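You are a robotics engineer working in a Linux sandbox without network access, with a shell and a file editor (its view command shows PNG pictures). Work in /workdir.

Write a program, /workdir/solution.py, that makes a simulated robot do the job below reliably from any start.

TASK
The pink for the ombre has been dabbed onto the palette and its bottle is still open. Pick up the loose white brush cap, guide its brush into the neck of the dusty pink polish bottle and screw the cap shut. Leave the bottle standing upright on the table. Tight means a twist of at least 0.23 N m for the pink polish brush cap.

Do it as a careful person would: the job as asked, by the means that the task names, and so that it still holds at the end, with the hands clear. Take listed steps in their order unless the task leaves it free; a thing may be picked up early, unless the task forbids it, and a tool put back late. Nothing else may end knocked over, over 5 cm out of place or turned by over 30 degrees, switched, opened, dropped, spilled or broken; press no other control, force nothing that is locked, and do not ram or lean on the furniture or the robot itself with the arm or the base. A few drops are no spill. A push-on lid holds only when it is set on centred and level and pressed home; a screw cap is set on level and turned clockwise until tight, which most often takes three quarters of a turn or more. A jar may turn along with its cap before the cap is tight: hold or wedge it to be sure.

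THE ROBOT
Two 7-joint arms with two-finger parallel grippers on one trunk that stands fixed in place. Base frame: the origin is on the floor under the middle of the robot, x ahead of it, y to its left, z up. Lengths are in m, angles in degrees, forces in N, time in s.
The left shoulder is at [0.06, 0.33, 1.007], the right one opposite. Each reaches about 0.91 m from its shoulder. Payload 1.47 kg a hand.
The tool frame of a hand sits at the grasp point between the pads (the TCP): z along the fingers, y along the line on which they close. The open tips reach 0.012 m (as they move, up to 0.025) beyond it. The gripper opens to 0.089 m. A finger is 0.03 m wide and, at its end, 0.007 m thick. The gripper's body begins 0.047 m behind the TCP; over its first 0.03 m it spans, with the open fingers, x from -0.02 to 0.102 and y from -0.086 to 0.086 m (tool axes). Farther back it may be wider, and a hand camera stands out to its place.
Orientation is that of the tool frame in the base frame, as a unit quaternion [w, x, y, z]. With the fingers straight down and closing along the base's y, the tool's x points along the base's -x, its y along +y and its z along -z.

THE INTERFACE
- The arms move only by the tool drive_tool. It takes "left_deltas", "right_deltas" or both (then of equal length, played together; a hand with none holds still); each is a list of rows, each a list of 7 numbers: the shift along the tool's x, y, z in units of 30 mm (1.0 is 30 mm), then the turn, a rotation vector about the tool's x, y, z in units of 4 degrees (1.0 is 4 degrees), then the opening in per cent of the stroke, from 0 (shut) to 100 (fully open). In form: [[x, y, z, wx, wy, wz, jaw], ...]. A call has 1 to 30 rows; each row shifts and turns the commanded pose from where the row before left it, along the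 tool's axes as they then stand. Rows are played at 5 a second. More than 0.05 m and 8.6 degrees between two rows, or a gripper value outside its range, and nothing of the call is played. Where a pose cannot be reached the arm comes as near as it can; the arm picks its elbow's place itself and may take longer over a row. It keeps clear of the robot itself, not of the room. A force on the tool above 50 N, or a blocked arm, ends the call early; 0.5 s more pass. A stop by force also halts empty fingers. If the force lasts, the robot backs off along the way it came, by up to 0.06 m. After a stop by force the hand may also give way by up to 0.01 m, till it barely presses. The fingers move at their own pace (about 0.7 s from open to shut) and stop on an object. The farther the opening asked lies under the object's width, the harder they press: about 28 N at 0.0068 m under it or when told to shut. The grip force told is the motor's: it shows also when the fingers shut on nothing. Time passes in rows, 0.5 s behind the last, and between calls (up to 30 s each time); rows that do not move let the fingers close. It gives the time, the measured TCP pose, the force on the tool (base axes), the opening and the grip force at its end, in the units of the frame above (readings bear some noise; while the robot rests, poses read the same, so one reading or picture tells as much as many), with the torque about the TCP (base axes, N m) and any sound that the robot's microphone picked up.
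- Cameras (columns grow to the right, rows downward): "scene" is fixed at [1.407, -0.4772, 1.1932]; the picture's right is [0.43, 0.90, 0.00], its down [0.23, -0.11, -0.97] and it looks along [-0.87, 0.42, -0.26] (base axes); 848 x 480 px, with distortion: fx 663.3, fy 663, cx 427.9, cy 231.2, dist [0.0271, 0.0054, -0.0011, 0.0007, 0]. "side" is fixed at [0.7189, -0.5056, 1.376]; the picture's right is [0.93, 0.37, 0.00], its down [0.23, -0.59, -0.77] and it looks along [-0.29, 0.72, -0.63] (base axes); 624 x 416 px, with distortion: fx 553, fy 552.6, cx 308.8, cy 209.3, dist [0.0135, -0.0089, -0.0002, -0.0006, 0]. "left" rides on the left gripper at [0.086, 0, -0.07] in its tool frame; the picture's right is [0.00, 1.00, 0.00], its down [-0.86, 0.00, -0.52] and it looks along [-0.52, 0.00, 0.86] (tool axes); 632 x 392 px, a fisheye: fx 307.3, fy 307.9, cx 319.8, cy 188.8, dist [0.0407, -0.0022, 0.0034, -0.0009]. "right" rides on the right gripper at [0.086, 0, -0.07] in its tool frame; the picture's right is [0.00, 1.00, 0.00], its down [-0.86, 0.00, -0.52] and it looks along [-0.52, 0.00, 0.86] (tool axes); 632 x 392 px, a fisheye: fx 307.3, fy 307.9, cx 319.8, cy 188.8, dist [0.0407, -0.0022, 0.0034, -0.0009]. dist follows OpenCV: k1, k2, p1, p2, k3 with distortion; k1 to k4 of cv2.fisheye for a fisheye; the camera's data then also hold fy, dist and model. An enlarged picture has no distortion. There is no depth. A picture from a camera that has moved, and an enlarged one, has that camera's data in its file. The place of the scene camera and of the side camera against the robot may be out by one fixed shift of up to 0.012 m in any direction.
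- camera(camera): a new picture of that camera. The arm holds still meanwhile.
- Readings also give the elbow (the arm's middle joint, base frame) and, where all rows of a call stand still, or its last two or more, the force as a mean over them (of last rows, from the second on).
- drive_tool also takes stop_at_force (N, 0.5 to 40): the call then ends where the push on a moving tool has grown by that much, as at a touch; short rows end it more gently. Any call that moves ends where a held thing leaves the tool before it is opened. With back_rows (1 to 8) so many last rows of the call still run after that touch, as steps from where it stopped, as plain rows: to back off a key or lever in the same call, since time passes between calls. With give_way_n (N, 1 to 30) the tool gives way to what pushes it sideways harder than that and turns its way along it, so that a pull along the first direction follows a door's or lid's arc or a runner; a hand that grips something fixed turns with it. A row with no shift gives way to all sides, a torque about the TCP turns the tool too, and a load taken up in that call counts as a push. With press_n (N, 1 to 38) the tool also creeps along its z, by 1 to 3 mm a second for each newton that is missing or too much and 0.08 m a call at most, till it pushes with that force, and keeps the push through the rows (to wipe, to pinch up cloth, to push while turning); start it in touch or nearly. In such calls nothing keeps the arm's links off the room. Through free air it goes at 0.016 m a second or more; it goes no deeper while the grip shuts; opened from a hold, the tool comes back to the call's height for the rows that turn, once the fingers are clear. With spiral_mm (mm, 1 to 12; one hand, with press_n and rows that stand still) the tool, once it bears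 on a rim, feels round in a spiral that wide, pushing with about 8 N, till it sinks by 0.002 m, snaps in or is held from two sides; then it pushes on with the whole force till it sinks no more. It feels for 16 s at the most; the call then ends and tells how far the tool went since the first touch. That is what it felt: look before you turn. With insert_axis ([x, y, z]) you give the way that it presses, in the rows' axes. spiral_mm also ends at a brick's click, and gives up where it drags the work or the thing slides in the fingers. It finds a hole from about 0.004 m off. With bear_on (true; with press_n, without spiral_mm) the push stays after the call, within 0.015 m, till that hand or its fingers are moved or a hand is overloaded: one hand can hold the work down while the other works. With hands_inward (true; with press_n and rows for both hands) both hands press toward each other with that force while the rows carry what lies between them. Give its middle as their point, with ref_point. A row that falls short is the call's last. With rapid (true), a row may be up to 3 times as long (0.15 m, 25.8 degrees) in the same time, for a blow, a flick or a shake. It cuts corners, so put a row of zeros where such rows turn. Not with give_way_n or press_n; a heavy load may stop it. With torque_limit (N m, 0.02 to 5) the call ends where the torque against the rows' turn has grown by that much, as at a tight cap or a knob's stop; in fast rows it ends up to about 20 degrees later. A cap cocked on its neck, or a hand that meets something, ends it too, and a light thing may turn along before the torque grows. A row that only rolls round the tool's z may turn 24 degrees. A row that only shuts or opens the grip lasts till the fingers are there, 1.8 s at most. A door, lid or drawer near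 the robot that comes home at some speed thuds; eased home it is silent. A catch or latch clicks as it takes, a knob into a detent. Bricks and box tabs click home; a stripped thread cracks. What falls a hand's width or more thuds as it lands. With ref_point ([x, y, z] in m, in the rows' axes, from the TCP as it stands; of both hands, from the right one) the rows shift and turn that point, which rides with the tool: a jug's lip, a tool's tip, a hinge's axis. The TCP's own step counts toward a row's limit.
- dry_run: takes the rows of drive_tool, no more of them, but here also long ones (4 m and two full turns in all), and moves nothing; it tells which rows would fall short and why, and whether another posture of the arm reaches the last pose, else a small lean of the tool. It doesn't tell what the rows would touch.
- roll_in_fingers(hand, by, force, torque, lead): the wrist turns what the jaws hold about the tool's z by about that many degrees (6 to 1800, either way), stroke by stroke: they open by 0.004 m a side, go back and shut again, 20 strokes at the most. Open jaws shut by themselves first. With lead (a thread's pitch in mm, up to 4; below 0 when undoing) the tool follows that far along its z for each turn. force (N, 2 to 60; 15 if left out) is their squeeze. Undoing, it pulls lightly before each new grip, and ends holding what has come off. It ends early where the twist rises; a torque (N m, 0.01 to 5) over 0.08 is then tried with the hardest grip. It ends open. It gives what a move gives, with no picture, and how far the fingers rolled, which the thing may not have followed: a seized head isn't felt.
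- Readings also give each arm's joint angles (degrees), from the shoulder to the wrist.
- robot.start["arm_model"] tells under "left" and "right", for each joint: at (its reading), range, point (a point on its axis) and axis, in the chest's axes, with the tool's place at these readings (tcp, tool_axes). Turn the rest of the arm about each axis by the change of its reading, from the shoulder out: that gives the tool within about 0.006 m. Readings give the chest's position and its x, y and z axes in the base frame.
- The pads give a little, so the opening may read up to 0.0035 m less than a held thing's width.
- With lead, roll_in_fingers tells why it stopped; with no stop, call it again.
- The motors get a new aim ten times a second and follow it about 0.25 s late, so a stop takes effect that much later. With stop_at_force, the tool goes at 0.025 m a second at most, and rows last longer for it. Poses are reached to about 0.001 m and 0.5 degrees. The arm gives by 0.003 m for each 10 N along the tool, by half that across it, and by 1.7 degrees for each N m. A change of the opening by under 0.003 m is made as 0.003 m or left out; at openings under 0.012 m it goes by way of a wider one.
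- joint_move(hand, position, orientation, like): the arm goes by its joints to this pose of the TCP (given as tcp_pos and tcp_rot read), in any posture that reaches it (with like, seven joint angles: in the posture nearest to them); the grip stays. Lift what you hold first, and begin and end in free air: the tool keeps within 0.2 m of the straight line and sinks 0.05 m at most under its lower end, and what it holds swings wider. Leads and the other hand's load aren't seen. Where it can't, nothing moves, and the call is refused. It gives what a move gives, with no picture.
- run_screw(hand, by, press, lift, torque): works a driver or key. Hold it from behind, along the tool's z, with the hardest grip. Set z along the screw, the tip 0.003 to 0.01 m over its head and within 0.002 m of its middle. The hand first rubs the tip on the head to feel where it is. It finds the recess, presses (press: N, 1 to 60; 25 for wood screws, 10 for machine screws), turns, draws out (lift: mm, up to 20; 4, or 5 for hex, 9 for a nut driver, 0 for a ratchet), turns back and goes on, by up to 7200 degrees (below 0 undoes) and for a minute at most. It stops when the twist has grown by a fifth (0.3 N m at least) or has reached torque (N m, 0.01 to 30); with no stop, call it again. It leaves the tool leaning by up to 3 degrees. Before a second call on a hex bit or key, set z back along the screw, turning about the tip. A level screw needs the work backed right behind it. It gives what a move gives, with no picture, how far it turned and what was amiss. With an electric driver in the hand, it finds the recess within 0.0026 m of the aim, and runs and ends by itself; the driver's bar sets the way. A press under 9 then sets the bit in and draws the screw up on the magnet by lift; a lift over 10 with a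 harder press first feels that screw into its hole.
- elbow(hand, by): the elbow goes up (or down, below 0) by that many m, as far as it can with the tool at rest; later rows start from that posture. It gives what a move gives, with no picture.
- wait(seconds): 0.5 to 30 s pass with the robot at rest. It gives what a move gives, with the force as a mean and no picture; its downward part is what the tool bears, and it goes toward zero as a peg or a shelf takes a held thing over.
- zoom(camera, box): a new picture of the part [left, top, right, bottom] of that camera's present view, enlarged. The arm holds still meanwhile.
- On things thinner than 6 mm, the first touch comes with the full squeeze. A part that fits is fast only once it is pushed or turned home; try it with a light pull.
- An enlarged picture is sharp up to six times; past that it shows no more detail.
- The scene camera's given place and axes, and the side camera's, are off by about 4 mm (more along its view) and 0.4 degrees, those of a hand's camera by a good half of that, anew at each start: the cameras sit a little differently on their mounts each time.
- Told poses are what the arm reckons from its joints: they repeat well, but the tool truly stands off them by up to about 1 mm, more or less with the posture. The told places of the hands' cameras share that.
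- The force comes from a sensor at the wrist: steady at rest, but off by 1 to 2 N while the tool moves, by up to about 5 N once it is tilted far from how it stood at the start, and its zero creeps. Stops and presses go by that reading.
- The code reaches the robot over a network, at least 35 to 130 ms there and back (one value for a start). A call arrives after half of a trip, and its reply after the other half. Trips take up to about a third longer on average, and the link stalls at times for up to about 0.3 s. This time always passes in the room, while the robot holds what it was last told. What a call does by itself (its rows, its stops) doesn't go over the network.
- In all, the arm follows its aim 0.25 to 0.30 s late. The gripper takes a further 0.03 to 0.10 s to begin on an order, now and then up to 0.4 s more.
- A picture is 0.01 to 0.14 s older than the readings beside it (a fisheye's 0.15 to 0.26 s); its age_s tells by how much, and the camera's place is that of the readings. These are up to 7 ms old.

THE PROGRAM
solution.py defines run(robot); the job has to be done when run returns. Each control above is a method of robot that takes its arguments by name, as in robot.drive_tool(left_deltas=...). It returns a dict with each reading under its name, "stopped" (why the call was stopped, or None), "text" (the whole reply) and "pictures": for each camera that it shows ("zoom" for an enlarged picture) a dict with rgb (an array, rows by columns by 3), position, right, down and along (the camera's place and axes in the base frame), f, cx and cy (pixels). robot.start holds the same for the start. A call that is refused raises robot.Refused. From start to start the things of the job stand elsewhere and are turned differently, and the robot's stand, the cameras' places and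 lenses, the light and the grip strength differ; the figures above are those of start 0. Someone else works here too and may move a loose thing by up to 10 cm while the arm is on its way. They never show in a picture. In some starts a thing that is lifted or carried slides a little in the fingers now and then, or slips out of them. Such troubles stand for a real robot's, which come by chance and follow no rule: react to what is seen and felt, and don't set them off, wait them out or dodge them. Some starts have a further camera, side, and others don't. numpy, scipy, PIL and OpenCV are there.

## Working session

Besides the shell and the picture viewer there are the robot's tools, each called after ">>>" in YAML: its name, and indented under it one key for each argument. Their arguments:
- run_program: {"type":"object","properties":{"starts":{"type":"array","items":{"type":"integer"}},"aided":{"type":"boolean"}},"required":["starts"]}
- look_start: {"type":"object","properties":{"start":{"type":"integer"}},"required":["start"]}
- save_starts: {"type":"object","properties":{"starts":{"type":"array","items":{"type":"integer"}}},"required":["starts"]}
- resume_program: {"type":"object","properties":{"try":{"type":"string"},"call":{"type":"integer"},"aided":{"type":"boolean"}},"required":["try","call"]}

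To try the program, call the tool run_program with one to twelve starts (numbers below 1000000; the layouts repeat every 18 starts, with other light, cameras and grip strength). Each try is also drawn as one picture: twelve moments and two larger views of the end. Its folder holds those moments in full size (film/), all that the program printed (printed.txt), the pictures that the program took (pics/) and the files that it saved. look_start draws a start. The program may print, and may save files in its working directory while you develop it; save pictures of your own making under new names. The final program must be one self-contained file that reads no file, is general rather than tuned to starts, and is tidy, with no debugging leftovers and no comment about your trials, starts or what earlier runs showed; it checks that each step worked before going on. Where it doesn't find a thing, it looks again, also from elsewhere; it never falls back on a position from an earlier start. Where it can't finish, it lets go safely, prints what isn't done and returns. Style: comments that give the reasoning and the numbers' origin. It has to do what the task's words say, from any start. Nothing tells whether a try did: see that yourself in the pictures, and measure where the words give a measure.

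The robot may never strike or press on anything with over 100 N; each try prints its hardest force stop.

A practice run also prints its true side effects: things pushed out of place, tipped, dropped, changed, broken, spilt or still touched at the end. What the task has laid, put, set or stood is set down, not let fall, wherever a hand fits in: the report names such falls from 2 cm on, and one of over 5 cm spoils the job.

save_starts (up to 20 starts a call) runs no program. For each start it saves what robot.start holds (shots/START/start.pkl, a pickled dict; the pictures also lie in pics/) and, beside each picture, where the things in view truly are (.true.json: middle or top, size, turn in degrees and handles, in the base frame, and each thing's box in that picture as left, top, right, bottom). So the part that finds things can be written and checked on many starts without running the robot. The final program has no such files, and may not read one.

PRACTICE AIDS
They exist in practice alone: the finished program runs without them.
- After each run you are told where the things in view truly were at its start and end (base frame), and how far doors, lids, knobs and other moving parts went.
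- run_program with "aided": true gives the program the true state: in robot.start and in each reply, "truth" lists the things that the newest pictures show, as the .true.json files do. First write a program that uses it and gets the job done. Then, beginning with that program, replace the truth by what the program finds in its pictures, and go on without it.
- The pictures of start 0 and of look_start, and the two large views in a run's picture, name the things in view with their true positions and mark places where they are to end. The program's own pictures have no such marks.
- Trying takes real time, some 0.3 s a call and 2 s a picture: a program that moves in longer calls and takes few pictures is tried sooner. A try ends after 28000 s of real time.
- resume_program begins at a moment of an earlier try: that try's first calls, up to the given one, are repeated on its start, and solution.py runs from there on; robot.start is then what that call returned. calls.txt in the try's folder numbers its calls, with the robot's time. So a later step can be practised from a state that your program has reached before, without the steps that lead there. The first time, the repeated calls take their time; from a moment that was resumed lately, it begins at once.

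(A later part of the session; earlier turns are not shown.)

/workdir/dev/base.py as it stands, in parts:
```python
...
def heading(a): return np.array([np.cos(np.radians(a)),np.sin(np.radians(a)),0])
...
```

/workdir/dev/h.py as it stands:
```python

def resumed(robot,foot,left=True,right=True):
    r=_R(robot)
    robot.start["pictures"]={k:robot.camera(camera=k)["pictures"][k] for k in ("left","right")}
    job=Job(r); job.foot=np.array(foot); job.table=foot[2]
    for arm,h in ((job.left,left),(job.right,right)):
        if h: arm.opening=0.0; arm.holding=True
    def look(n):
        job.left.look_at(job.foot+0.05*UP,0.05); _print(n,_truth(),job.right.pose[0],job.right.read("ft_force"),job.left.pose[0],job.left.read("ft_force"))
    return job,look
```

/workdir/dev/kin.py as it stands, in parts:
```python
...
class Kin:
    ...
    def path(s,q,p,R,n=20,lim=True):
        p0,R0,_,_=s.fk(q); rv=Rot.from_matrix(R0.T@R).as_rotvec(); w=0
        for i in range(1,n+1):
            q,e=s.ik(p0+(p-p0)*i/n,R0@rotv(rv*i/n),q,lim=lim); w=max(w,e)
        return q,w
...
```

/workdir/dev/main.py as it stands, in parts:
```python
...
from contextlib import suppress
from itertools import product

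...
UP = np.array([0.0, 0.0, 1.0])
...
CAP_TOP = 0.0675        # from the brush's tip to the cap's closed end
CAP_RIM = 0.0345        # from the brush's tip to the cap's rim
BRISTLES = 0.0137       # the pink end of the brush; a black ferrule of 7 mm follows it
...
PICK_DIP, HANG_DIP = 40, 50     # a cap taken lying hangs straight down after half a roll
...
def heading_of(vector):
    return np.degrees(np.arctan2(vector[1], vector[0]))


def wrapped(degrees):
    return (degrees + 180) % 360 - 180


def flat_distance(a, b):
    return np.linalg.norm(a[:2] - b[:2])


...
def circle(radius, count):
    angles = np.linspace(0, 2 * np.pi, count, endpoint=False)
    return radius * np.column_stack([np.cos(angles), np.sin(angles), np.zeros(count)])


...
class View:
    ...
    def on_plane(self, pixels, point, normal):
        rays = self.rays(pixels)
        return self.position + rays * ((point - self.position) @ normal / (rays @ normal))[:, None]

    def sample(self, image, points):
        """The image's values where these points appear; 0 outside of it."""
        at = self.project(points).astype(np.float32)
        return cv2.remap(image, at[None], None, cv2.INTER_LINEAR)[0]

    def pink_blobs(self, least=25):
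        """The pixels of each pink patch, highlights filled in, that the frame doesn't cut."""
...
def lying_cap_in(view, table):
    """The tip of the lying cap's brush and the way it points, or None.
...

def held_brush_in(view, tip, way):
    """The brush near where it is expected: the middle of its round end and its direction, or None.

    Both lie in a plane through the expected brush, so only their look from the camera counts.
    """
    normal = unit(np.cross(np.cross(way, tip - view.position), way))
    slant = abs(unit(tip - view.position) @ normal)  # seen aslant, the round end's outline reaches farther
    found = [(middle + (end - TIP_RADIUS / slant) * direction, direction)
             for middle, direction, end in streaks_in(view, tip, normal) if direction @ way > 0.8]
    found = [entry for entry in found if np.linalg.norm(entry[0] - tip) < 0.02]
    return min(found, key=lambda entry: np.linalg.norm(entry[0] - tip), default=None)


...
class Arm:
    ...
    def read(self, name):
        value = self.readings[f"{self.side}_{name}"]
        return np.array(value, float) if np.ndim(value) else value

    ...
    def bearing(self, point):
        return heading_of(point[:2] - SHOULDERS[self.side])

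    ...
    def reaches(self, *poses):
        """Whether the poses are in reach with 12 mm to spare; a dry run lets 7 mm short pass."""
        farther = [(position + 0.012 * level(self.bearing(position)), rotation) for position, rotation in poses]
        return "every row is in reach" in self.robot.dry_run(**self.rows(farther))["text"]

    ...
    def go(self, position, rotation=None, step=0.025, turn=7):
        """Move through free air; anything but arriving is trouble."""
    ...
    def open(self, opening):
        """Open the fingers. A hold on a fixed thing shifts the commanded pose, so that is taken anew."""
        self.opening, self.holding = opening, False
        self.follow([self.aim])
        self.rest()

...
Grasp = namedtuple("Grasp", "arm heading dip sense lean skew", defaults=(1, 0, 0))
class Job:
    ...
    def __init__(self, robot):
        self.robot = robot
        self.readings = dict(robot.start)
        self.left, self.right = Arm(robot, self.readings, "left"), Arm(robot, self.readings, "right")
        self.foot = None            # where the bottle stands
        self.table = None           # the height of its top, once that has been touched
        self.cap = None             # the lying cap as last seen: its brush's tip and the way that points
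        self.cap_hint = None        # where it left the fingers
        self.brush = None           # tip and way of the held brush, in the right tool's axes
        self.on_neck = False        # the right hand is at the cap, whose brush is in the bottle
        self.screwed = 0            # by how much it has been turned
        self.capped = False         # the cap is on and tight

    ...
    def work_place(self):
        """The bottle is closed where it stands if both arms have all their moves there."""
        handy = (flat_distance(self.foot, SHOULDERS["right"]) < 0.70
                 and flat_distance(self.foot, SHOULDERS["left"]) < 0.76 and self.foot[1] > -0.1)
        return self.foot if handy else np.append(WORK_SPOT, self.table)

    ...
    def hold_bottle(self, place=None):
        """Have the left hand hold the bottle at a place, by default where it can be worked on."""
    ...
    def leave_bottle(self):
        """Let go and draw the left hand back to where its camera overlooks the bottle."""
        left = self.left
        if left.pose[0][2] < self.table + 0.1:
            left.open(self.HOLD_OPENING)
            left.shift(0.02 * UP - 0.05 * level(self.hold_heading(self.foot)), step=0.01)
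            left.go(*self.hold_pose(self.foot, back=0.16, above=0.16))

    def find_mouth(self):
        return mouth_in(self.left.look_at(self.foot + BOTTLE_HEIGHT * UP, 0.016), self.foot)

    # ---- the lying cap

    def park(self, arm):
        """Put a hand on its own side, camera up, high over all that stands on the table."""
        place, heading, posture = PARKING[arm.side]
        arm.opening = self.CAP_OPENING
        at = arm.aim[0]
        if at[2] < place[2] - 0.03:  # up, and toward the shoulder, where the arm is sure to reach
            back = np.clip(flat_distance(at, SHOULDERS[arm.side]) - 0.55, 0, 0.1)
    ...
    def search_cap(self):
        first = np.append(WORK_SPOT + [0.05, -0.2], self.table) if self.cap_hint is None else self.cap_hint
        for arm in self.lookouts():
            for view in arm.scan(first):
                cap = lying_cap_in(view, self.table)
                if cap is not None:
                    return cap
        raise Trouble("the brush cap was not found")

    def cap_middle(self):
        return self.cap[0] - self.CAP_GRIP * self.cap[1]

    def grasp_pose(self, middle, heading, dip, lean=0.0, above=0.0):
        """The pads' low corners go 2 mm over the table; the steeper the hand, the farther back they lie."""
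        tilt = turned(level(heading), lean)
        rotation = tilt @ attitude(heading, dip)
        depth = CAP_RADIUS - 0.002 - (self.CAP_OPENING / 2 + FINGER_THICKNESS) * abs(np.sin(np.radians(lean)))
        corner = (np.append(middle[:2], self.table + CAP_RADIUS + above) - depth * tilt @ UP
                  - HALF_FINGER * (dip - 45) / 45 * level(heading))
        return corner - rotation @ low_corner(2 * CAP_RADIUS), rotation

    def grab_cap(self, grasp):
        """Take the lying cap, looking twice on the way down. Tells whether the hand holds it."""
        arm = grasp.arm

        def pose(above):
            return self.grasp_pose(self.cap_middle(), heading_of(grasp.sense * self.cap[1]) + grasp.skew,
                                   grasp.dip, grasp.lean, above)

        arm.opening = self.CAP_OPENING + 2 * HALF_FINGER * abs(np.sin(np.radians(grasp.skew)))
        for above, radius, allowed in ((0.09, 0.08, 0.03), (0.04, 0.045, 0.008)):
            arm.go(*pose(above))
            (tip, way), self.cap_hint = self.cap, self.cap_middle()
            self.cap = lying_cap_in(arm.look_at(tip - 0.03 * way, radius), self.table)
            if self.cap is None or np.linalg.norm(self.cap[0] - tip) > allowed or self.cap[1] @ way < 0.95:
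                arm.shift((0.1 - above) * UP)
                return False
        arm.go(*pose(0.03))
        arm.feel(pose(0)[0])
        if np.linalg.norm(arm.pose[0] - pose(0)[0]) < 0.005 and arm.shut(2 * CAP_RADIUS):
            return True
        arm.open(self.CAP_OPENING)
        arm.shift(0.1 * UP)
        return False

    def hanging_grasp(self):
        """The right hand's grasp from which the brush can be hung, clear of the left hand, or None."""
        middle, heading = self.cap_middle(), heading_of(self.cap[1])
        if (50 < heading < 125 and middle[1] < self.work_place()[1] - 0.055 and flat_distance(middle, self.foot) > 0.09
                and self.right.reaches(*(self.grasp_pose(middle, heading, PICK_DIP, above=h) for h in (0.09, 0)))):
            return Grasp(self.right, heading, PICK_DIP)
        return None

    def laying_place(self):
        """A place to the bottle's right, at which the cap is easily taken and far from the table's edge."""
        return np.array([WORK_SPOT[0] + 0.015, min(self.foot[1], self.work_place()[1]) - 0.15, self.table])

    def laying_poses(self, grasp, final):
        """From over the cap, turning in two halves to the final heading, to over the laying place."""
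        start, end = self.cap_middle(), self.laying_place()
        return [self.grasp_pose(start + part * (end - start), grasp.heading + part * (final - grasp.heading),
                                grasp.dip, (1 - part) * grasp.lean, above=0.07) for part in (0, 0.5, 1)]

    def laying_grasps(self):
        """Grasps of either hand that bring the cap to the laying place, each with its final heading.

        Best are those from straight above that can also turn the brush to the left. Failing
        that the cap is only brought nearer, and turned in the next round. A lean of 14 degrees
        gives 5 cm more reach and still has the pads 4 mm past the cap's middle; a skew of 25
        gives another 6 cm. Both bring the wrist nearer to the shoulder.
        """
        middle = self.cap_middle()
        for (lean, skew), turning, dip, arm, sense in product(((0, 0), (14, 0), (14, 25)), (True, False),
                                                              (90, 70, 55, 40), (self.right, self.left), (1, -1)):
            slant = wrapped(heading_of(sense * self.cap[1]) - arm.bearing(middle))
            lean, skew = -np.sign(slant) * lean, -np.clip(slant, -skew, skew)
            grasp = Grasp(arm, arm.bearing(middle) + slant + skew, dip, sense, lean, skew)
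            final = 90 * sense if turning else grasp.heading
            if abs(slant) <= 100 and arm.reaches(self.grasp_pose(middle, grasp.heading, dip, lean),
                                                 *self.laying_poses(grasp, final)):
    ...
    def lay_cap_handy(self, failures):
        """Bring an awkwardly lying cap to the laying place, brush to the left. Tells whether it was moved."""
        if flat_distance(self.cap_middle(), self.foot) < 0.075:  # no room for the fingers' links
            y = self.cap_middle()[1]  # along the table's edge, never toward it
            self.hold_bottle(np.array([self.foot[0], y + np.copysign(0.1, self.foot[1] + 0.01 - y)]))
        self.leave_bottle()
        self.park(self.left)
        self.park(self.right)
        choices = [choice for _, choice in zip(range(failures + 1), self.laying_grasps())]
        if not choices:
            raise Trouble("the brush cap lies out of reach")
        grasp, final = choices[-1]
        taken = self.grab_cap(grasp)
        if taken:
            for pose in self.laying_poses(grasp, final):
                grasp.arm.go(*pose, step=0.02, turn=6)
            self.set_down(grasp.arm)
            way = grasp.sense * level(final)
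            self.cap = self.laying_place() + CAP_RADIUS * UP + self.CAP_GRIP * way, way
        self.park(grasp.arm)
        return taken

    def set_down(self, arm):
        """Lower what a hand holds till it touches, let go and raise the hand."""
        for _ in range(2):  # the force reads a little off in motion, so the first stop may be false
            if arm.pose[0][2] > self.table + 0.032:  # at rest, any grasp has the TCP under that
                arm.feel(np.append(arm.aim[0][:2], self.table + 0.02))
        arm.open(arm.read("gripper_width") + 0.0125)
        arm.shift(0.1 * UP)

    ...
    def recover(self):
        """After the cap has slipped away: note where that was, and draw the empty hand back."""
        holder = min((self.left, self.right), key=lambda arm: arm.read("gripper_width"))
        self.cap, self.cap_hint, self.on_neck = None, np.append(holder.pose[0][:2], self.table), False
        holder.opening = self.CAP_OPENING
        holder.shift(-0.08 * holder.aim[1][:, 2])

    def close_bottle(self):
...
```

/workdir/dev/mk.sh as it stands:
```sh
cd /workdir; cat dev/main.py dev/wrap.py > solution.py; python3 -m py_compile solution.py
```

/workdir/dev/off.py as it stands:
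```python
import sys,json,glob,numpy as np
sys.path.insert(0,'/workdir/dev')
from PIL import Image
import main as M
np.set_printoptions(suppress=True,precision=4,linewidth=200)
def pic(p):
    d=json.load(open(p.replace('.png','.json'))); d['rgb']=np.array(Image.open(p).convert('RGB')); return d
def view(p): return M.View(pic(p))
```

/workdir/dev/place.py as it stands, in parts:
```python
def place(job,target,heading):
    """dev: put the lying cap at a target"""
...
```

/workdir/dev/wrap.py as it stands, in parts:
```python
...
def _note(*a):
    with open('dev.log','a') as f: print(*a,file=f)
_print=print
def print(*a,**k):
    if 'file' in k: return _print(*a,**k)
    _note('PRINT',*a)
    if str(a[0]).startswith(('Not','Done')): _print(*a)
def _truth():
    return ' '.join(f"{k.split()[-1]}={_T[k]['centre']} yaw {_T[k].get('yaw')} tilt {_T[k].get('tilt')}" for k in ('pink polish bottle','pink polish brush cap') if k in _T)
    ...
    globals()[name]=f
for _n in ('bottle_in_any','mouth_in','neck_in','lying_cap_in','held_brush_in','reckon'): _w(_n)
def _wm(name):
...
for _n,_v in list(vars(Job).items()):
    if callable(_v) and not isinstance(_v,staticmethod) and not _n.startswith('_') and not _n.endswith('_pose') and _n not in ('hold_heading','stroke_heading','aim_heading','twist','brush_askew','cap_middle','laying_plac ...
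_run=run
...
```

```bash
cd /workdir && python3 - <<'E'
s=open('dev/main.py').read()
def rep(a,b):
    global s
    assert s.count(a)==1,(s.count(a),a)
    s=s.replace(a,b)

rep('''def held_brush_in(view, tip, way):''','''def standing_cap_in(view, table):
    """The same for a cap that has landed on its closed end: under the bristles, a white rim round a dark bore."""
    for pixels in view.pink_blobs():
        points = view.on_plane(pixels, (table + CAP_TOP - BRISTLES / 2) * UP, UP)
        tip = points.mean(axis=0) + BRISTLES / 2 * UP
        rim, bore = (view.sample(view.brightness, tip - CAP_RIM * UP + circle(radius, 36))
                     for radius in (0.0095, 0.005))
        white = np.percentile(rim, 25)  # the brush hides a part of it
        # The bore has 0.4 to 0.7 of the rim's brightness; under other pink things it is 0.9 or more.
        if np.ptp(points, axis=0).max() < 2 * BRISTLES and white > 0.7 and np.median(bore) < 0.78 * white:
            return tip, UP
    return None


def loose_cap_in(view, table):
    """Seen aslant, a standing cap would pass for one that lies pointing away, so that is tried first."""
    return standing_cap_in(view, table) or lying_cap_in(view, table)


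def held_brush_in(view, tip, way):''')
rep("cap = lying_cap_in(view, self.table)","cap = loose_cap_in(view, self.table)")
rep("self.cap = lying_cap_in(arm.look_at","self.cap = loose_cap_in(arm.look_at")
rep('''    def grasp_pose(self, middle''','''    def cap_stands(self):
        return self.cap[1] @ UP > 0.5

    def grasp_pose(self, middle''')
rep('''            return self.grasp_pose(self.cap_middle(), heading_of(grasp.sense * self.cap[1]) + grasp.skew,
                                   grasp.dip, grasp.lean, above)
''','''            heading = grasp.heading if self.cap_stands() else heading_of(grasp.sense * self.cap[1]) + grasp.skew
            return self.grasp_pose(self.cap_middle(), heading, grasp.dip, grasp.lean, above)
''')
rep('''        """Take the lying cap, looking twice''','''        """Take the loose cap, looking twice''')
rep('''        if (50 < heading < 125 and middle[1] < self.work_place()[1] - 0.055 and flat_distance(middle, self.foot) > 0.09
                and self.right.reaches(''','''        clear = middle[1] < self.work_place()[1] - 0.055 and flat_distance(middle, self.foot) > 0.09
        if (clear and not self.cap_stands() and 50 < heading < 125
                and self.right.reaches(''')
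rep('''        """From over the cap, turning in two halves to the final heading, to over the laying place."""
        start, end = self.cap_middle(), self.laying_place()
        return [self.grasp_pose(start + part * (end - start), grasp.heading + part * (final - grasp.heading),
                                grasp.dip, (1 - part) * grasp.lean, above=0.07) for part in (0, 0.5, 1)]
''','''        """From over the cap, turning in two halves to the final heading, to over the laying place.

        A standing cap is tipped by 55 degrees on the way; from about 30 on it lies down when let go.
        """
        start, end = self.cap_middle(), self.laying_place()
        tipping = 55 if self.cap_stands() else 0
        return [self.grasp_pose(start + part * (end - start), grasp.heading + part * (final - grasp.heading),
                                grasp.dip + part * tipping, (1 - part) * grasp.lean, above=0.07)
                for part in (0, 0.5, 1)]

    def tipping_grasps(self):
        """Grasps of a standing cap, each with its final heading. The bottle stays ahead, clear of the gripper."""
        middle = self.cap_middle()
        for turn, arm in product((0, 40, -40, 80, -80), (self.right, self.left)):
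            slant = wrapped(heading_of(self.foot - middle) + turn - arm.bearing(middle))
            grasp = Grasp(arm, arm.bearing(middle) + slant, PICK_DIP)
            for final in (90, grasp.heading):
                if abs(slant) <= 120 and arm.reaches(self.grasp_pose(middle, grasp.heading, grasp.dip),
                                                     *self.laying_poses(grasp, final)):
                    yield grasp, final
''')
rep('''        choices = [choice for _, choice in zip(range(failures + 1), self.laying_grasps())]
''','''        choices = list(islice(self.tipping_grasps() if self.cap_stands() else self.laying_grasps(), failures + 1))
''')
rep("from itertools import product","from itertools import islice, product")
rep("# the lying cap as last seen","# the loose cap as last seen")
rep("    # ---- the lying cap","    # ---- the loose cap")
open('dev/main.py','w').write(s)
w=open('dev/wrap.py').read()
w=w.replace("'lying_cap_in'","'loose_cap_in'").replace("'laying_grasps')","'laying_grasps','tipping_grasps','cap_stands')")
open('dev/wrap.py','w').write(w)
E
cat > /tmp/st2.py <<'E'
import sys; sys.path.insert(0,'/workdir/dev')
from off import *
from main import *
from multiprocessing import Pool
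def f(p):
    r=standing_cap_in(view(p),0.76)
    return [] if r is None else [(p[14:],r[0])]
if __name__=='__main__':
    fs=sorted(glob.glob('/workdir/runs/0[1-4]*/pics/*_zoom.png')); print(len(fs))
    with Pool(2) as P: R=sum(P.map(f,fs,chunksize=8),[])
    for r in R: print(*r)
E
python3 /tmp/st2.py; grep -n "" runs/041_start129/calls.txt | sed -n '160,190p' | cut -c1-140
```

```text
1800
041_start129/pics/175_zoom.png [ 0.6463 -0.0938  0.8275]
041_start129/pics/187_zoom.png [ 0.6494 -0.0926  0.8275]
041_start129/pics/193_zoom.png [ 0.6514 -0.0905  0.8275]
041_start129/pics/197_zoom.png [ 0.6484 -0.092   0.8275]
041_start129/pics/203_zoom.png [ 0.6516 -0.0907  0.8275]
041_start129/pics/220_zoom.png [ 0.6489 -0.0938  0.8275]
041_start129/pics/230_zoom.png [ 0.6515 -0.0907  0.8275]
041_start129/pics/243_zoom.png [ 0.6496 -0.0941  0.8275]
041_start129/pics/252_zoom.png [ 0.6513 -0.0908  0.8275]
041_start129/pics/266_zoom.png [ 0.6451 -0.0939  0.8275]
041_start129/pics/275_zoom.png [ 0.6513 -0.0907  0.8275]
041_start129/pics/289_zoom.png [ 0.6452 -0.0937  0.8275]
041_start129/pics/299_zoom.png [ 0.6514 -0.0906  0.8275]
041_start129/pics/313_zoom.png [ 0.6493 -0.094   0.8275]
041_start129/pics/323_zoom.png [ 0.6517 -0.0906  0.8275]
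041_start129/pics/337_zoom.png [ 0.6492 -0.0932  0.8275]
041_start129/pics/347_zoom.png [ 0.6518 -0.0906  0.8275]
041_start129/pics/362_zoom.png [ 0.6448 -0.0943  0.8275]
160:160 218.8 s joint_move
161:161 219.7 s drive_tool
162:162 220.6 s drive_tool
163:163 220.7 s zoom
164:164 220.8 s dry_run
165:165 223.7 s drive_tool
166:166 223.8 s zoom
167:167 224.8 s drive_tool
168:168 226.4 s drive_tool
169:169 228.2 s joint_move
170:170 229.1 s drive_tool
171:171 229.9 s drive_tool
172:172 230.1 s zoom
173:173 230.2 s dry_run
174:174 231.5 s drive_tool
175:175 232.4 s drive_tool
176:176 234.3 s drive_tool
177:177 236.5 s drive_tool
178:178 238.9 s joint_move
179:179 241.0 s drive_tool
180:180 241.8 s drive_tool
181:181 242.7 s joint_move
182:182 243.6 s drive_tool
183:183 244.4 s drive_tool
184:184 244.6 s dry_run
185:185 244.7 s dry_run
186:186 244.8 s dry_run
187:187 247.7 s drive_tool
188:188 247.8 s zoom
189:189 248.7 s drive_tool
190:190 250.6 s drive_tool
```

```bash
cd /workdir && cat > dev/t2.py <<'E'

def run(robot):
    job,look=resumed(robot,[0.6259,0.0374,0.76],left=True,right=False)
    job.right.opening=job.CAP_OPENING
    try:
        job.close_bottle(); job.leave_bottle(); _print('closed',job.screwed)
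    except Trouble as e: _print('TROUBLE',e)
E
cat dev/main.py dev/wrap.py dev/h.py dev/t2.py > solution.py; python3 -m py_compile solution.py
```

```text
(no output)
```

>>> resume_program:
  try: "041_start129"
  call: 171
  aided: true

```text
start 129: the program ran to its end; ended at 484 s after 211 calls; force stops 0; side effects: none; picture: runs/042_start129/film.png
truly, at the start (base frame, m): pink polish bottle middle [0.695, 0.074, 0.787], turned -100.0 degrees; red nail tip middle [0.775, 0.294, 0.79], turned -170.0 degrees; tip stand middle [0.78, 0.295, 0.775], turned -170.0 degrees; dotting tool middle [0.723, 0.44, 0.764], turned 179.0 degrees; liner brush middle [0.74, 0.445, 0.764], turned -178.0 degrees; bare nail tip middle [0.845, 0.3, 0.79], turned 175.0 degrees; tip stand middle [0.85, 0.3, 0.775], turned 175.0 degrees; acrylic palette middle [0.8, 0.004, 0.764], turned -82.0 degrees
truly, at the end (base frame, m): pink polish bottle middle [0.623, 0.037, 0.787], turned -112.0 degrees; pink polish brush cap middle [0.623, 0.037, 0.803], turned 92.0 degrees; ombre sponge middle [0.77, -0.125, 0.768]; acrylic palette middle [0.8, 0.004, 0.764], turned -82.0 degrees; top gel brush cap middle [0.925, -0.105, 0.803], turned -82.0 degrees; red nail tip middle [0.775, 0.294, 0.79], turned -170.0 degrees; top gel bottle middle [0.925, -0.105, 0.787], turned -82.0 degrees; filter drawer middle [0.858, -0.32, 0.802], slid to -0.0 (shut 0.0, open 0.132); tip stand middle [0.78, 0.295, 0.775], turned -170.0 degrees; pleated filter middle [0.873, -0.32, 0.806], turned -90.0 degrees; pump dish middle [0.985, -0.155, 0.856], slid to -0.0 (shut 0.0, open 0.006); pump head middle [0.985, -0.155, 0.807], turned -90.0 degrees; dust collector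 middle [0.885, -0.32, 0.793], turned -90.0 degrees; base gel brush cap middle [0.975, -0.035, 0.803], turned -102.0 degrees; remover pump bottle middle [0.985, -0.155, 0.802], turned -90.0 degrees; base gel bottle middle [0.975, -0.035, 0.787], turned -102.0 degrees
truly, parts that move: medium timer button slides from 0 (shut) to 3 (open) mm: -0 at the start, -0 to -0 on the way, -0 at the end; short timer button slides from 0 (shut) to 3 (open) mm: -0 at the start, -0 to -0 on the way, -0 at the end; filter drawer slides from 0 (shut) to 132 (open) mm: -0 at the start, -0 to -0 on the way, -0 at the end; collector switch slides from 0 (shut) to 16 (open) mm: 0 at the start, 0 to 0 on the way, 0 at the end; pump dish slides from 0 (shut) to 6 (open) mm: -0 at the start, -0 to -0 on the way, -0 at the end; collector fan turns from 0 (shut) to 360 (open) degrees: 0 at the start, 0 to 0 on the way, 0 at the end; long timer button slides from 0 (shut) to 3 (open) mm: -0 at the start, -0 to -0 on the way, -0 at the end
closed 456
```

```bash
cd /workdir && python3 dev/sum.py 042; grep -vE 'PRINT twist|dry_run' runs/042_start129/dev.log | cut -c1-230 | sed -n 1,75p
```

```text
042_start129 t=484.1 g=28 grab_cap=2 lay_cap_handy=1
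    misfit [0.7, 0.8, 1.9] depth [(1.1, 8.1)] went [[-0.3, -2.3, -7.0]] Frange [3.1 2.7 2. ] early max 0.09 peak 0.404 ['456 0.4044120118912894 2'] [] []
> close_bottle
> put_cap_on
> hold_bottle
< hold_bottle None foot [0.6259 0.0374 0.76  ]
> take_cap
> search_cap
> park right
  #1 joint_move 't: 231.1\nleft_tcp_pos: [0.6193, 0.0477, 0.7864]\nleft_tcp_rot: [0.26, 0.739, -0.405, 0.471]\nleft_ft_force: [-0.5, 0.3, -0.1]\nleft_moment: [-0.06, -0.01, 0.07]\nleft_gripper_width: 0.0318\nleft_grasp_forc'
  #2 t=232.0 right n=1 p=[0.5601, -0.3203, 0.97] F=[-0.2, 0.0, 0.3] w=0.0347 g=0.1 q=[  25   24  -52  104   60   96 -133]
  #3 t=232.9 right n=1 p=[0.5601, -0.3203, 0.97] F=[-0.2, 0.1, 0.5] w=0.0347 g=0.1 q=[  25   24  -52  104   60   96 -133]
< park None foot [0.6259 0.0374 0.76  ]
  #4 zoom right bottle=[0.625, 0.039, 0.788] yaw -112.0 tilt 0 cap=[0.646, -0.093, 0.793] yaw 2.0 tilt 180
loose_cap_in -> (array([ 0.6513, -0.0907,  0.8275]), array([0., 0., 1.]))
< search_cap (array([ 0.6513, -0.0907,  0.8275]), array([0., 0., 1.])) foot [0.6259 0.0374 0.76  ]
> hanging_grasp
< hanging_grasp None foot [0.6259 0.0374 0.76  ]
> lay_cap_handy 0
> leave_bottle
  #5 t=234.3 left n=1 p=[0.6192, 0.0477, 0.7864] F=[-0.6, 0.4, -0.1] w=0.0598 g=0.0 q=[  31   36  -15  116  127   51 -149]
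  #6 t=235.2 left n=1 p=[0.6192, 0.0477, 0.7864] F=[-0.7, 0.4, -0.1] w=0.0598 g=0.2 q=[  31   36  -15  116  127   51 -149]
  #7 t=237.1 left n=6 p=[0.5913, 0.0901, 0.8074] F=[-1.0, 0.2, 0.2] w=0.0598 g=0.1 q=[  29   29  -17  126  123   54 -150]
  #8 t=239.5 left n=8 p=[0.5322, 0.1816, 0.9477] F=[-0.7, 0.4, -0.1] w=0.0598 g=0.1 q=[  24   -4  -22  142   97   48 -133]
< leave_bottle None foot [0.6259 0.0374 0.76  ]
> park left
  #9 joint_move 't: 241.0\nleft_tcp_pos: [0.5596, 0.321, 0.9698]\nleft_tcp_rot: [0.212, 0.785, -0.453, 0.365]\nleft_ft_force: [-0.7, 0.0, 0.3]\nleft_moment: [0.03, -0.01, 0.09]\nleft_gripper_width: 0.0598\nleft_grasp_force:'
  #10 t=242.3 left n=1 p=[0.5601, 0.3204, 0.9701] F=[-0.6, -0.1, 0.2] w=0.036 g=0.1 q=[  14    0  -30  128   62   58 -114]
  #11 t=243.2 left n=1 p=[0.5597, 0.3194, 0.9703] F=[-0.1, 0.1, 0.0] w=0.036 g=0.1 q=[  14   -1  -30  128   62   57 -114]
< park None foot [0.6259 0.0374 0.76  ]
> park right
  #12 joint_move 't: 244.1\nleft_tcp_pos: [0.5596, 0.3196, 0.9702]\nleft_tcp_rot: [0.211, 0.785, -0.451, 0.369]\nleft_ft_force: [-0.2, 0.2, 0.1]\nleft_moment: [-0.02, 0.01, 0.03]\nleft_gripper_width: 0.036\nleft_grasp_force:'
  #13 t=244.9 right n=1 p=[0.5601, -0.3202, 0.9699] F=[-0.4, 0.2, 0.6] w=0.0347 g=0.1 q=[  25   24  -52  104   60   95 -133]
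  #14 t=245.8 right n=1 p=[0.5601, -0.3202, 0.97] F=[-0.4, 0.1, 0.5] w=0.0347 g=0.1 q=[  25   24  -52  104   60   95 -133]
< park None foot [0.6259 0.0374 0.76  ]
> grab_cap ('right', np.float64(101.23359736845389), 40, 1, 0, 0)
  #15 t=248.8 right n=11 p=[0.6531, -0.0974, 0.8795] F=[-0.1, -0.1, 0.3] w=0.0347 g=0.1 q=[  30   48  -36   80   75   88 -125]
  #16 zoom right bottle=[0.625, 0.039, 0.787] yaw -112.0 tilt 0 cap=[0.646, -0.093, 0.793] yaw 2.0 tilt 180
loose_cap_in -> (array([ 0.6491, -0.0922,  0.8275]), array([0., 0., 1.]))
  #17 t=250.2 right n=3 p=[0.6508, -0.0992, 0.8303] F=[-0.1, -0.1, 0.2] w=0.0347 g=0.0 q=[  28   51  -34   81   76   85 -129]
  #18 zoom right bottle=[0.625, 0.039, 0.787] yaw -112.0 tilt 0 cap=[0.646, -0.093, 0.793] yaw 2.0 tilt 180
loose_cap_in -> (array([ 0.6489, -0.0919,  0.8275]), array([0., 0., 1.]))
  #19 t=251.2 right n=1 p=[0.6507, -0.0991, 0.8204] F=[-0.3, 0.1, 0.5] w=0.0347 g=0.0 q=[  28   52  -33   81   76   84 -130]
  #20 t=253.5 right n=8 p=[0.651, -0.0998, 0.7894] F=[-0.1, 0.0, 0.4] w=0.0347 g=0.1 q=[  28   56  -34   80   79   84 -132]
  #21 t=254.6 right n=1 p=[0.6511, -0.0996, 0.7895] F=[-0.2, 0.1, 0.6] w=0.0241 g=28.1 q=[  28   56  -34   80   79   84 -132]
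  #22 t=255.7 right n=2 p=[0.651, -0.0996, 0.7895] F=[-0.2, 0.2, 0.7] w=0.0241 g=28.0 q=[  28   56  -34   80   79   84 -132]
< grab_cap True foot [0.6259 0.0374 0.76  ]
  #23 t=257.1 right n=4 p=[0.6507, -0.0987, 0.8597] F=[-0.4, 0.1, 0.7] w=0.0241 g=27.8 q=[  29   49  -35   81   74   86 -127]
  #24 t=258.8 right n=5 p=[0.6474, -0.1054, 0.8609] F=[-0.3, -0.2, 0.1] w=0.0241 g=27.8 q=[  48   44  -47   87   58   71 -112]
  #25 t=260.5 right n=5 p=[0.646, -0.1126, 0.8561] F=[-0.2, -0.4, 0.1] w=0.0241 g=28.2 q=[ 60  54 -58  80  41  71 -91]
> set_down right
  #26 t=264.9 right n=19 p=[0.6459, -0.1129, 0.7914] F=[-0.4, -0.1, 0.4] w=0.0241 g=28.1 q=[ 59  58 -55  83  45  65 -92] stopped in row 19 (right hand): the force on the tool changed by as much as was asked; the commanded pose now
  #27 t=265.9 right n=1 p=[0.6459, -0.113, 0.7914] F=[-0.3, -0.1, 0.1] w=0.0367 g=0.1 q=[ 59  58 -55  83  45  65 -92]
  #28 t=266.8 right n=1 p=[0.6459, -0.1129, 0.7914] F=[-0.3, -0.2, 0.1] w=0.0367 g=0.0 q=[ 59  58 -55  83  45  65 -92]
  #29 t=268.3 right n=4 p=[0.6457, -0.1131, 0.8916] F=[0.2, -0.4, -0.3] w=0.0367 g=0.0 q=[ 60  51 -60  78  39  75 -90]
< set_down None foot [0.6259 0.0374 0.76  ]
> park right
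  #30 t=270.0 right n=5 p=[0.5751, -0.1376, 0.9703] F=[-0.2, 0.2, 0.3] w=0.0367 g=0.1 q=[ 77  36 -72  94  30  76 -90]
  #31 joint_move 't: 271.8\nleft_tcp_pos: [0.5597, 0.3191, 0.9702]\nleft_tcp_rot: [0.211, 0.785, -0.451, 0.369]\nleft_ft_force: [-0.7, 0.1, 0.1]\nleft_moment: [0.0, -0.03, 0.09]\nleft_gripper_width: 0.036\nleft_grasp_force: '
  #32 t=272.7 right n=1 p=[0.5599, -0.3198, 0.97] F=[-0.4, 0.4, 0.6] w=0.0367 g=0.1 q=[  28   26  -57  104   62   98 -134]
  #33 t=273.5 right n=1 p=[0.5598, -0.3199, 0.9699] F=[-0.5, 0.2, 0.5] w=0.0367 g=0.1 q=[  28   26  -57  104   62   98 -134]
< park None foot [0.6259 0.0374 0.76  ]
< lay_cap_handy True foot [0.6259 0.0374 0.76  ]
> hanging_grasp
< hanging_grasp Grasp(arm=<<run_path>.Arm object at 0x7fe59feb1450>, heading=np.float64(90.0), dip=40, sense=1, lean=0, skew=0) foot [0.6259 0.0374 0.76  ]
> hold_bottle
> take_bottle
> park right
  #34 joint_move 't: 274.6\nleft_tcp_pos: [0.5595, 0.3196, 0.9702]\nleft_tcp_rot: [0.211, 0.785, -0.451, 0.369]\nleft_ft_force: [-0.7, 0.4, 0.0]\nleft_moment: [-0.05, -0.03, 0.06]\nleft_gripper_width: 0.036\nleft_grasp_force'
  #35 t=275.5 right n=1 p=[0.56, -0.3195, 0.9702] F=[-0.1, 0.0, 0.3] w=0.0367 g=0.0 q=[  26   24  -53  104   60   95 -133]
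  #36 t=276.4 right n=1 p=[0.5597, -0.3207, 0.9702] F=[-0.1, 0.0, 0.5] w=0.0367 g=0.1 q=[  25   24  -53  104   60   96 -133]
< park None foot [0.6259 0.0374 0.76  ]
  #37 t=278.8 left n=9 p=[0.5722, 0.1227, 0.9169] F=[-1.2, 0.7, 0.0] w=0.0598 g=0.1 q=[  26    8  -16  133  110   46 -138]
> see_bottle 0.13
  #38 zoom left bottle=[0.625, 0.039, 0.787] yaw -112.0 tilt 0 cap=[0.646, -0.099, 0.772] yaw 0.0 tilt 91
< see_bottle [0.6249 0.0351 0.76  ] foot [0.6259 0.0374 0.76  ]
  #39 t=280.5 left n=4 p=[0.6099, 0.0609, 0.8528] F=[-1.1, 0.6, -0.1] w=0.0598 g=0.0 q=[  28   25  -12  122  122   46 -145]
```

View /workdir/runs/042_start129/film.png

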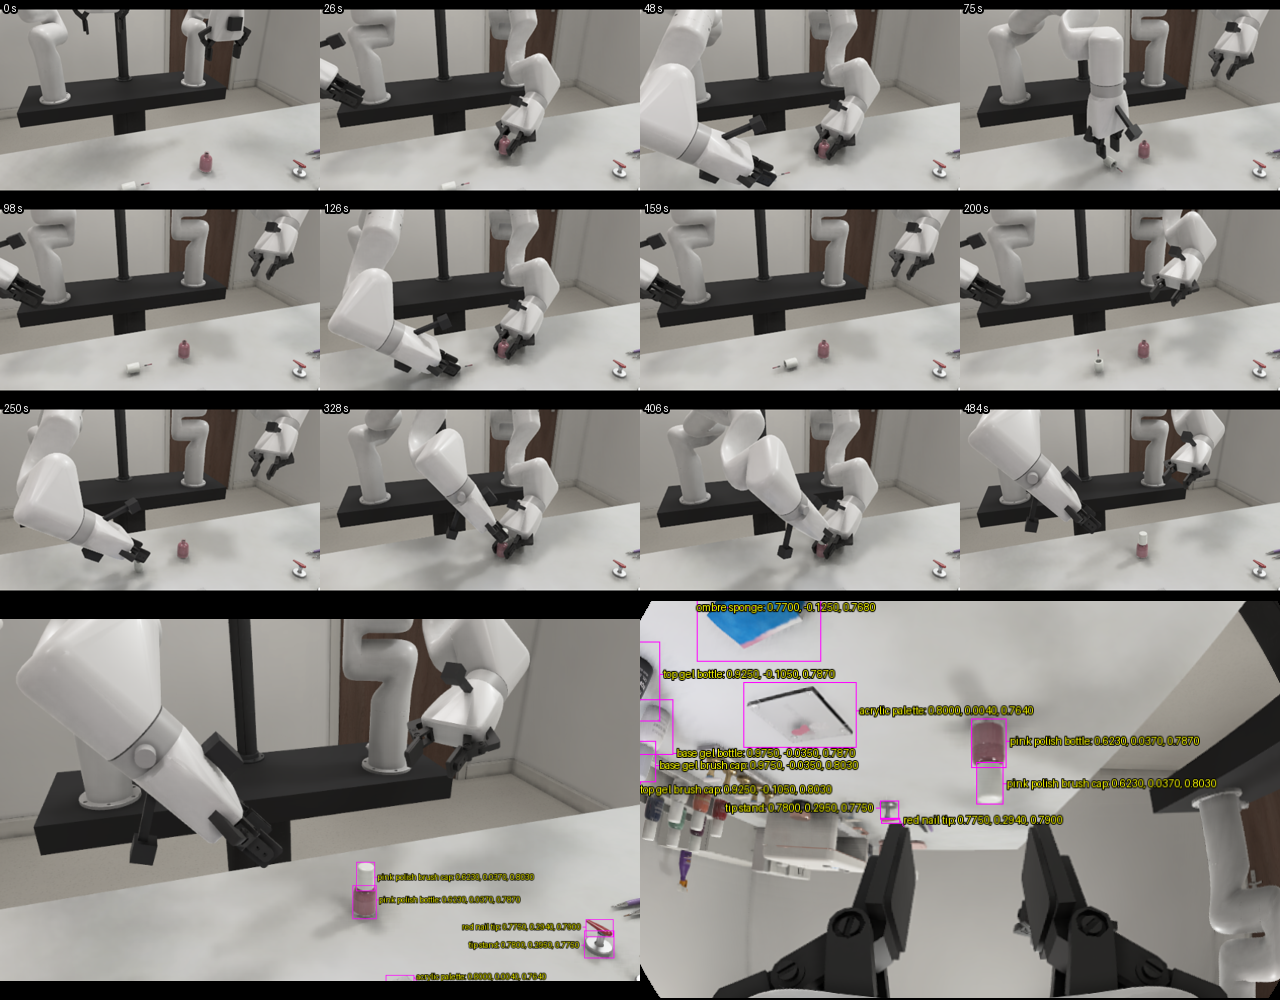

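```bash
cd /workdir; cat > dev/t2.py <<'E'

TARGETS=[(0.72,0.07),(0.585,0.085),(0.53,-0.03),(0.74,-0.25)]
def stand_at(job,target):
    """dev: put the standing cap at a target, still standing"""
    target=np.array([*target,job.table]); r=job.right
    job.leave_bottle(); job.park(job.left); job.park(r)
    job.cap=job.search_cap(); m=job.cap_middle()
    if not job.cap_stands():
        # stand it up: from beyond straight down to a flat hand
        h=heading_of(job.cap[1]); assert job.grab_cap(Grasp(r,h,100))
        r.go(*job.grasp_pose(m,h,100,above=0.09)); dip=22
    else:
        h=90; assert job.grab_cap(Grasp(r,h,40)); dip=40
        r.go(*job.grasp_pose(m,h,dip,above=0.09))
    h=r.bearing(target)+40
    r.go(*job.grasp_pose(target,h,dip,above=0.11)); job.set_down(r); job.park(r); job.cap=None
def run(robot):
    job,look=resumed(robot,[0.6259,0.0374,0.76],left=True,right=False)
    job.right.opening=job.CAP_OPENING
    for target in TARGETS:
        try:
            _note('=========== PLACE',target)
            stand_at(job,target); job.hold_bottle(np.array([0.626,0.037]))
            _note('=========== TAKE'); t0=job.readings['t']
            job.cap=job.search_cap(); _print(target,'seen',job.cap,_truth())
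            for k in range(4):
                if not job.cap_stands() and job.hanging_grasp(): break
                job.lay_cap_handy(0); job.cap=job.search_cap()
            _print('  ->',k,job.cap,job.foot,round(job.readings['t']-t0))
        except Slipped as e:
            _print('slip',e); job.recover()
        except (Trouble,AssertionError) as e: _print('TROUBLE',repr(e)); return
E
cat dev/main.py dev/wrap.py dev/h.py dev/t2.py > solution.py; python3 -m py_compile solution.py
```

```text
(no output)
```

>>> resume_program:
  try: "041_start129"
  call: 171
  aided: true

```text
start 129: the program ran to its end; ended at 398 s after 124 calls; force stops 0; side effects: none; picture: runs/043_start129/film.png
truly, at the start (base frame, m): pink polish bottle middle [0.695, 0.074, 0.787], turned -100.0 degrees; red nail tip middle [0.775, 0.294, 0.79], turned -170.0 degrees; tip stand middle [0.78, 0.295, 0.775], turned -170.0 degrees; dotting tool middle [0.723, 0.44, 0.764], turned 179.0 degrees; liner brush middle [0.74, 0.445, 0.764], turned -178.0 degrees; bare nail tip middle [0.845, 0.3, 0.79], turned 175.0 degrees; tip stand middle [0.85, 0.3, 0.775], turned 175.0 degrees; acrylic palette middle [0.8, 0.004, 0.764], turned -82.0 degrees
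truly, at the end (base frame, m): pink polish bottle middle [0.632, 0.037, 0.787], turned -110.0 degrees; pink polish brush cap middle [0.59, 0.083, 0.793], turned -27.0 degrees; acrylic palette middle [0.8, 0.004, 0.764], turned -82.0 degrees; ombre sponge middle [0.77, -0.125, 0.768]; red nail tip middle [0.775, 0.294, 0.79], turned -170.0 degrees; tip stand middle [0.78, 0.295, 0.775], turned -170.0 degrees; purple gel nail tip middle [0.769, -0.474, 0.79], turned 170.0 degrees; tip stand middle [0.775, -0.475, 0.775], turned 170.0 degrees; filter drawer middle [0.858, -0.32, 0.802], slid to -0.0 (shut 0.0, open 0.132); bare nail tip middle [0.845, 0.3, 0.79], turned 175.0 degrees; top gel brush cap middle [0.925, -0.105, 0.803], turned -82.0 degrees; tip stand middle [0.85, 0.3, 0.775], turned 175.0 degrees; bare nail tip middle [0.963, 0.067, 0.801], turned 175.0 degrees; top gel bottle middle [0.925, -0.105, 0.787], turned -82.0 degrees; pleated filter middle [0.873, -0.32, 0.806], turned -90.0 degrees; bare nail tip middle [0.962, 0.101, 0.801], turned -177.0 degrees
truly, parts that move: filter drawer slides from 0 (shut) to 132 (open) mm: -0 at the start, -0 to -0 on the way, -0 at the end; collector fan turns from 0 (shut) to 360 (open) degrees: 0 at the start, 0 to 0 on the way, 0 at the end; pump dish slides from 0 (shut) to 6 (open) mm: -0 at the start, -0 to -0 on the way, -0 at the end; long timer button slides from 0 (shut) to 3 (open) mm: -0 at the start, -0 to -0 on the way, -0 at the end; medium timer button slides from 0 (shut) to 3 (open) mm: -0 at the start, -0 to -0 on the way, -0 at the end; short timer button slides from 0 (shut) to 3 (open) mm: -0 at the start, -0 to -0 on the way, -0 at the end
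slip the right hand lost what it held
TROUBLE Trouble('the left hand did not get hold of the bottle')
```

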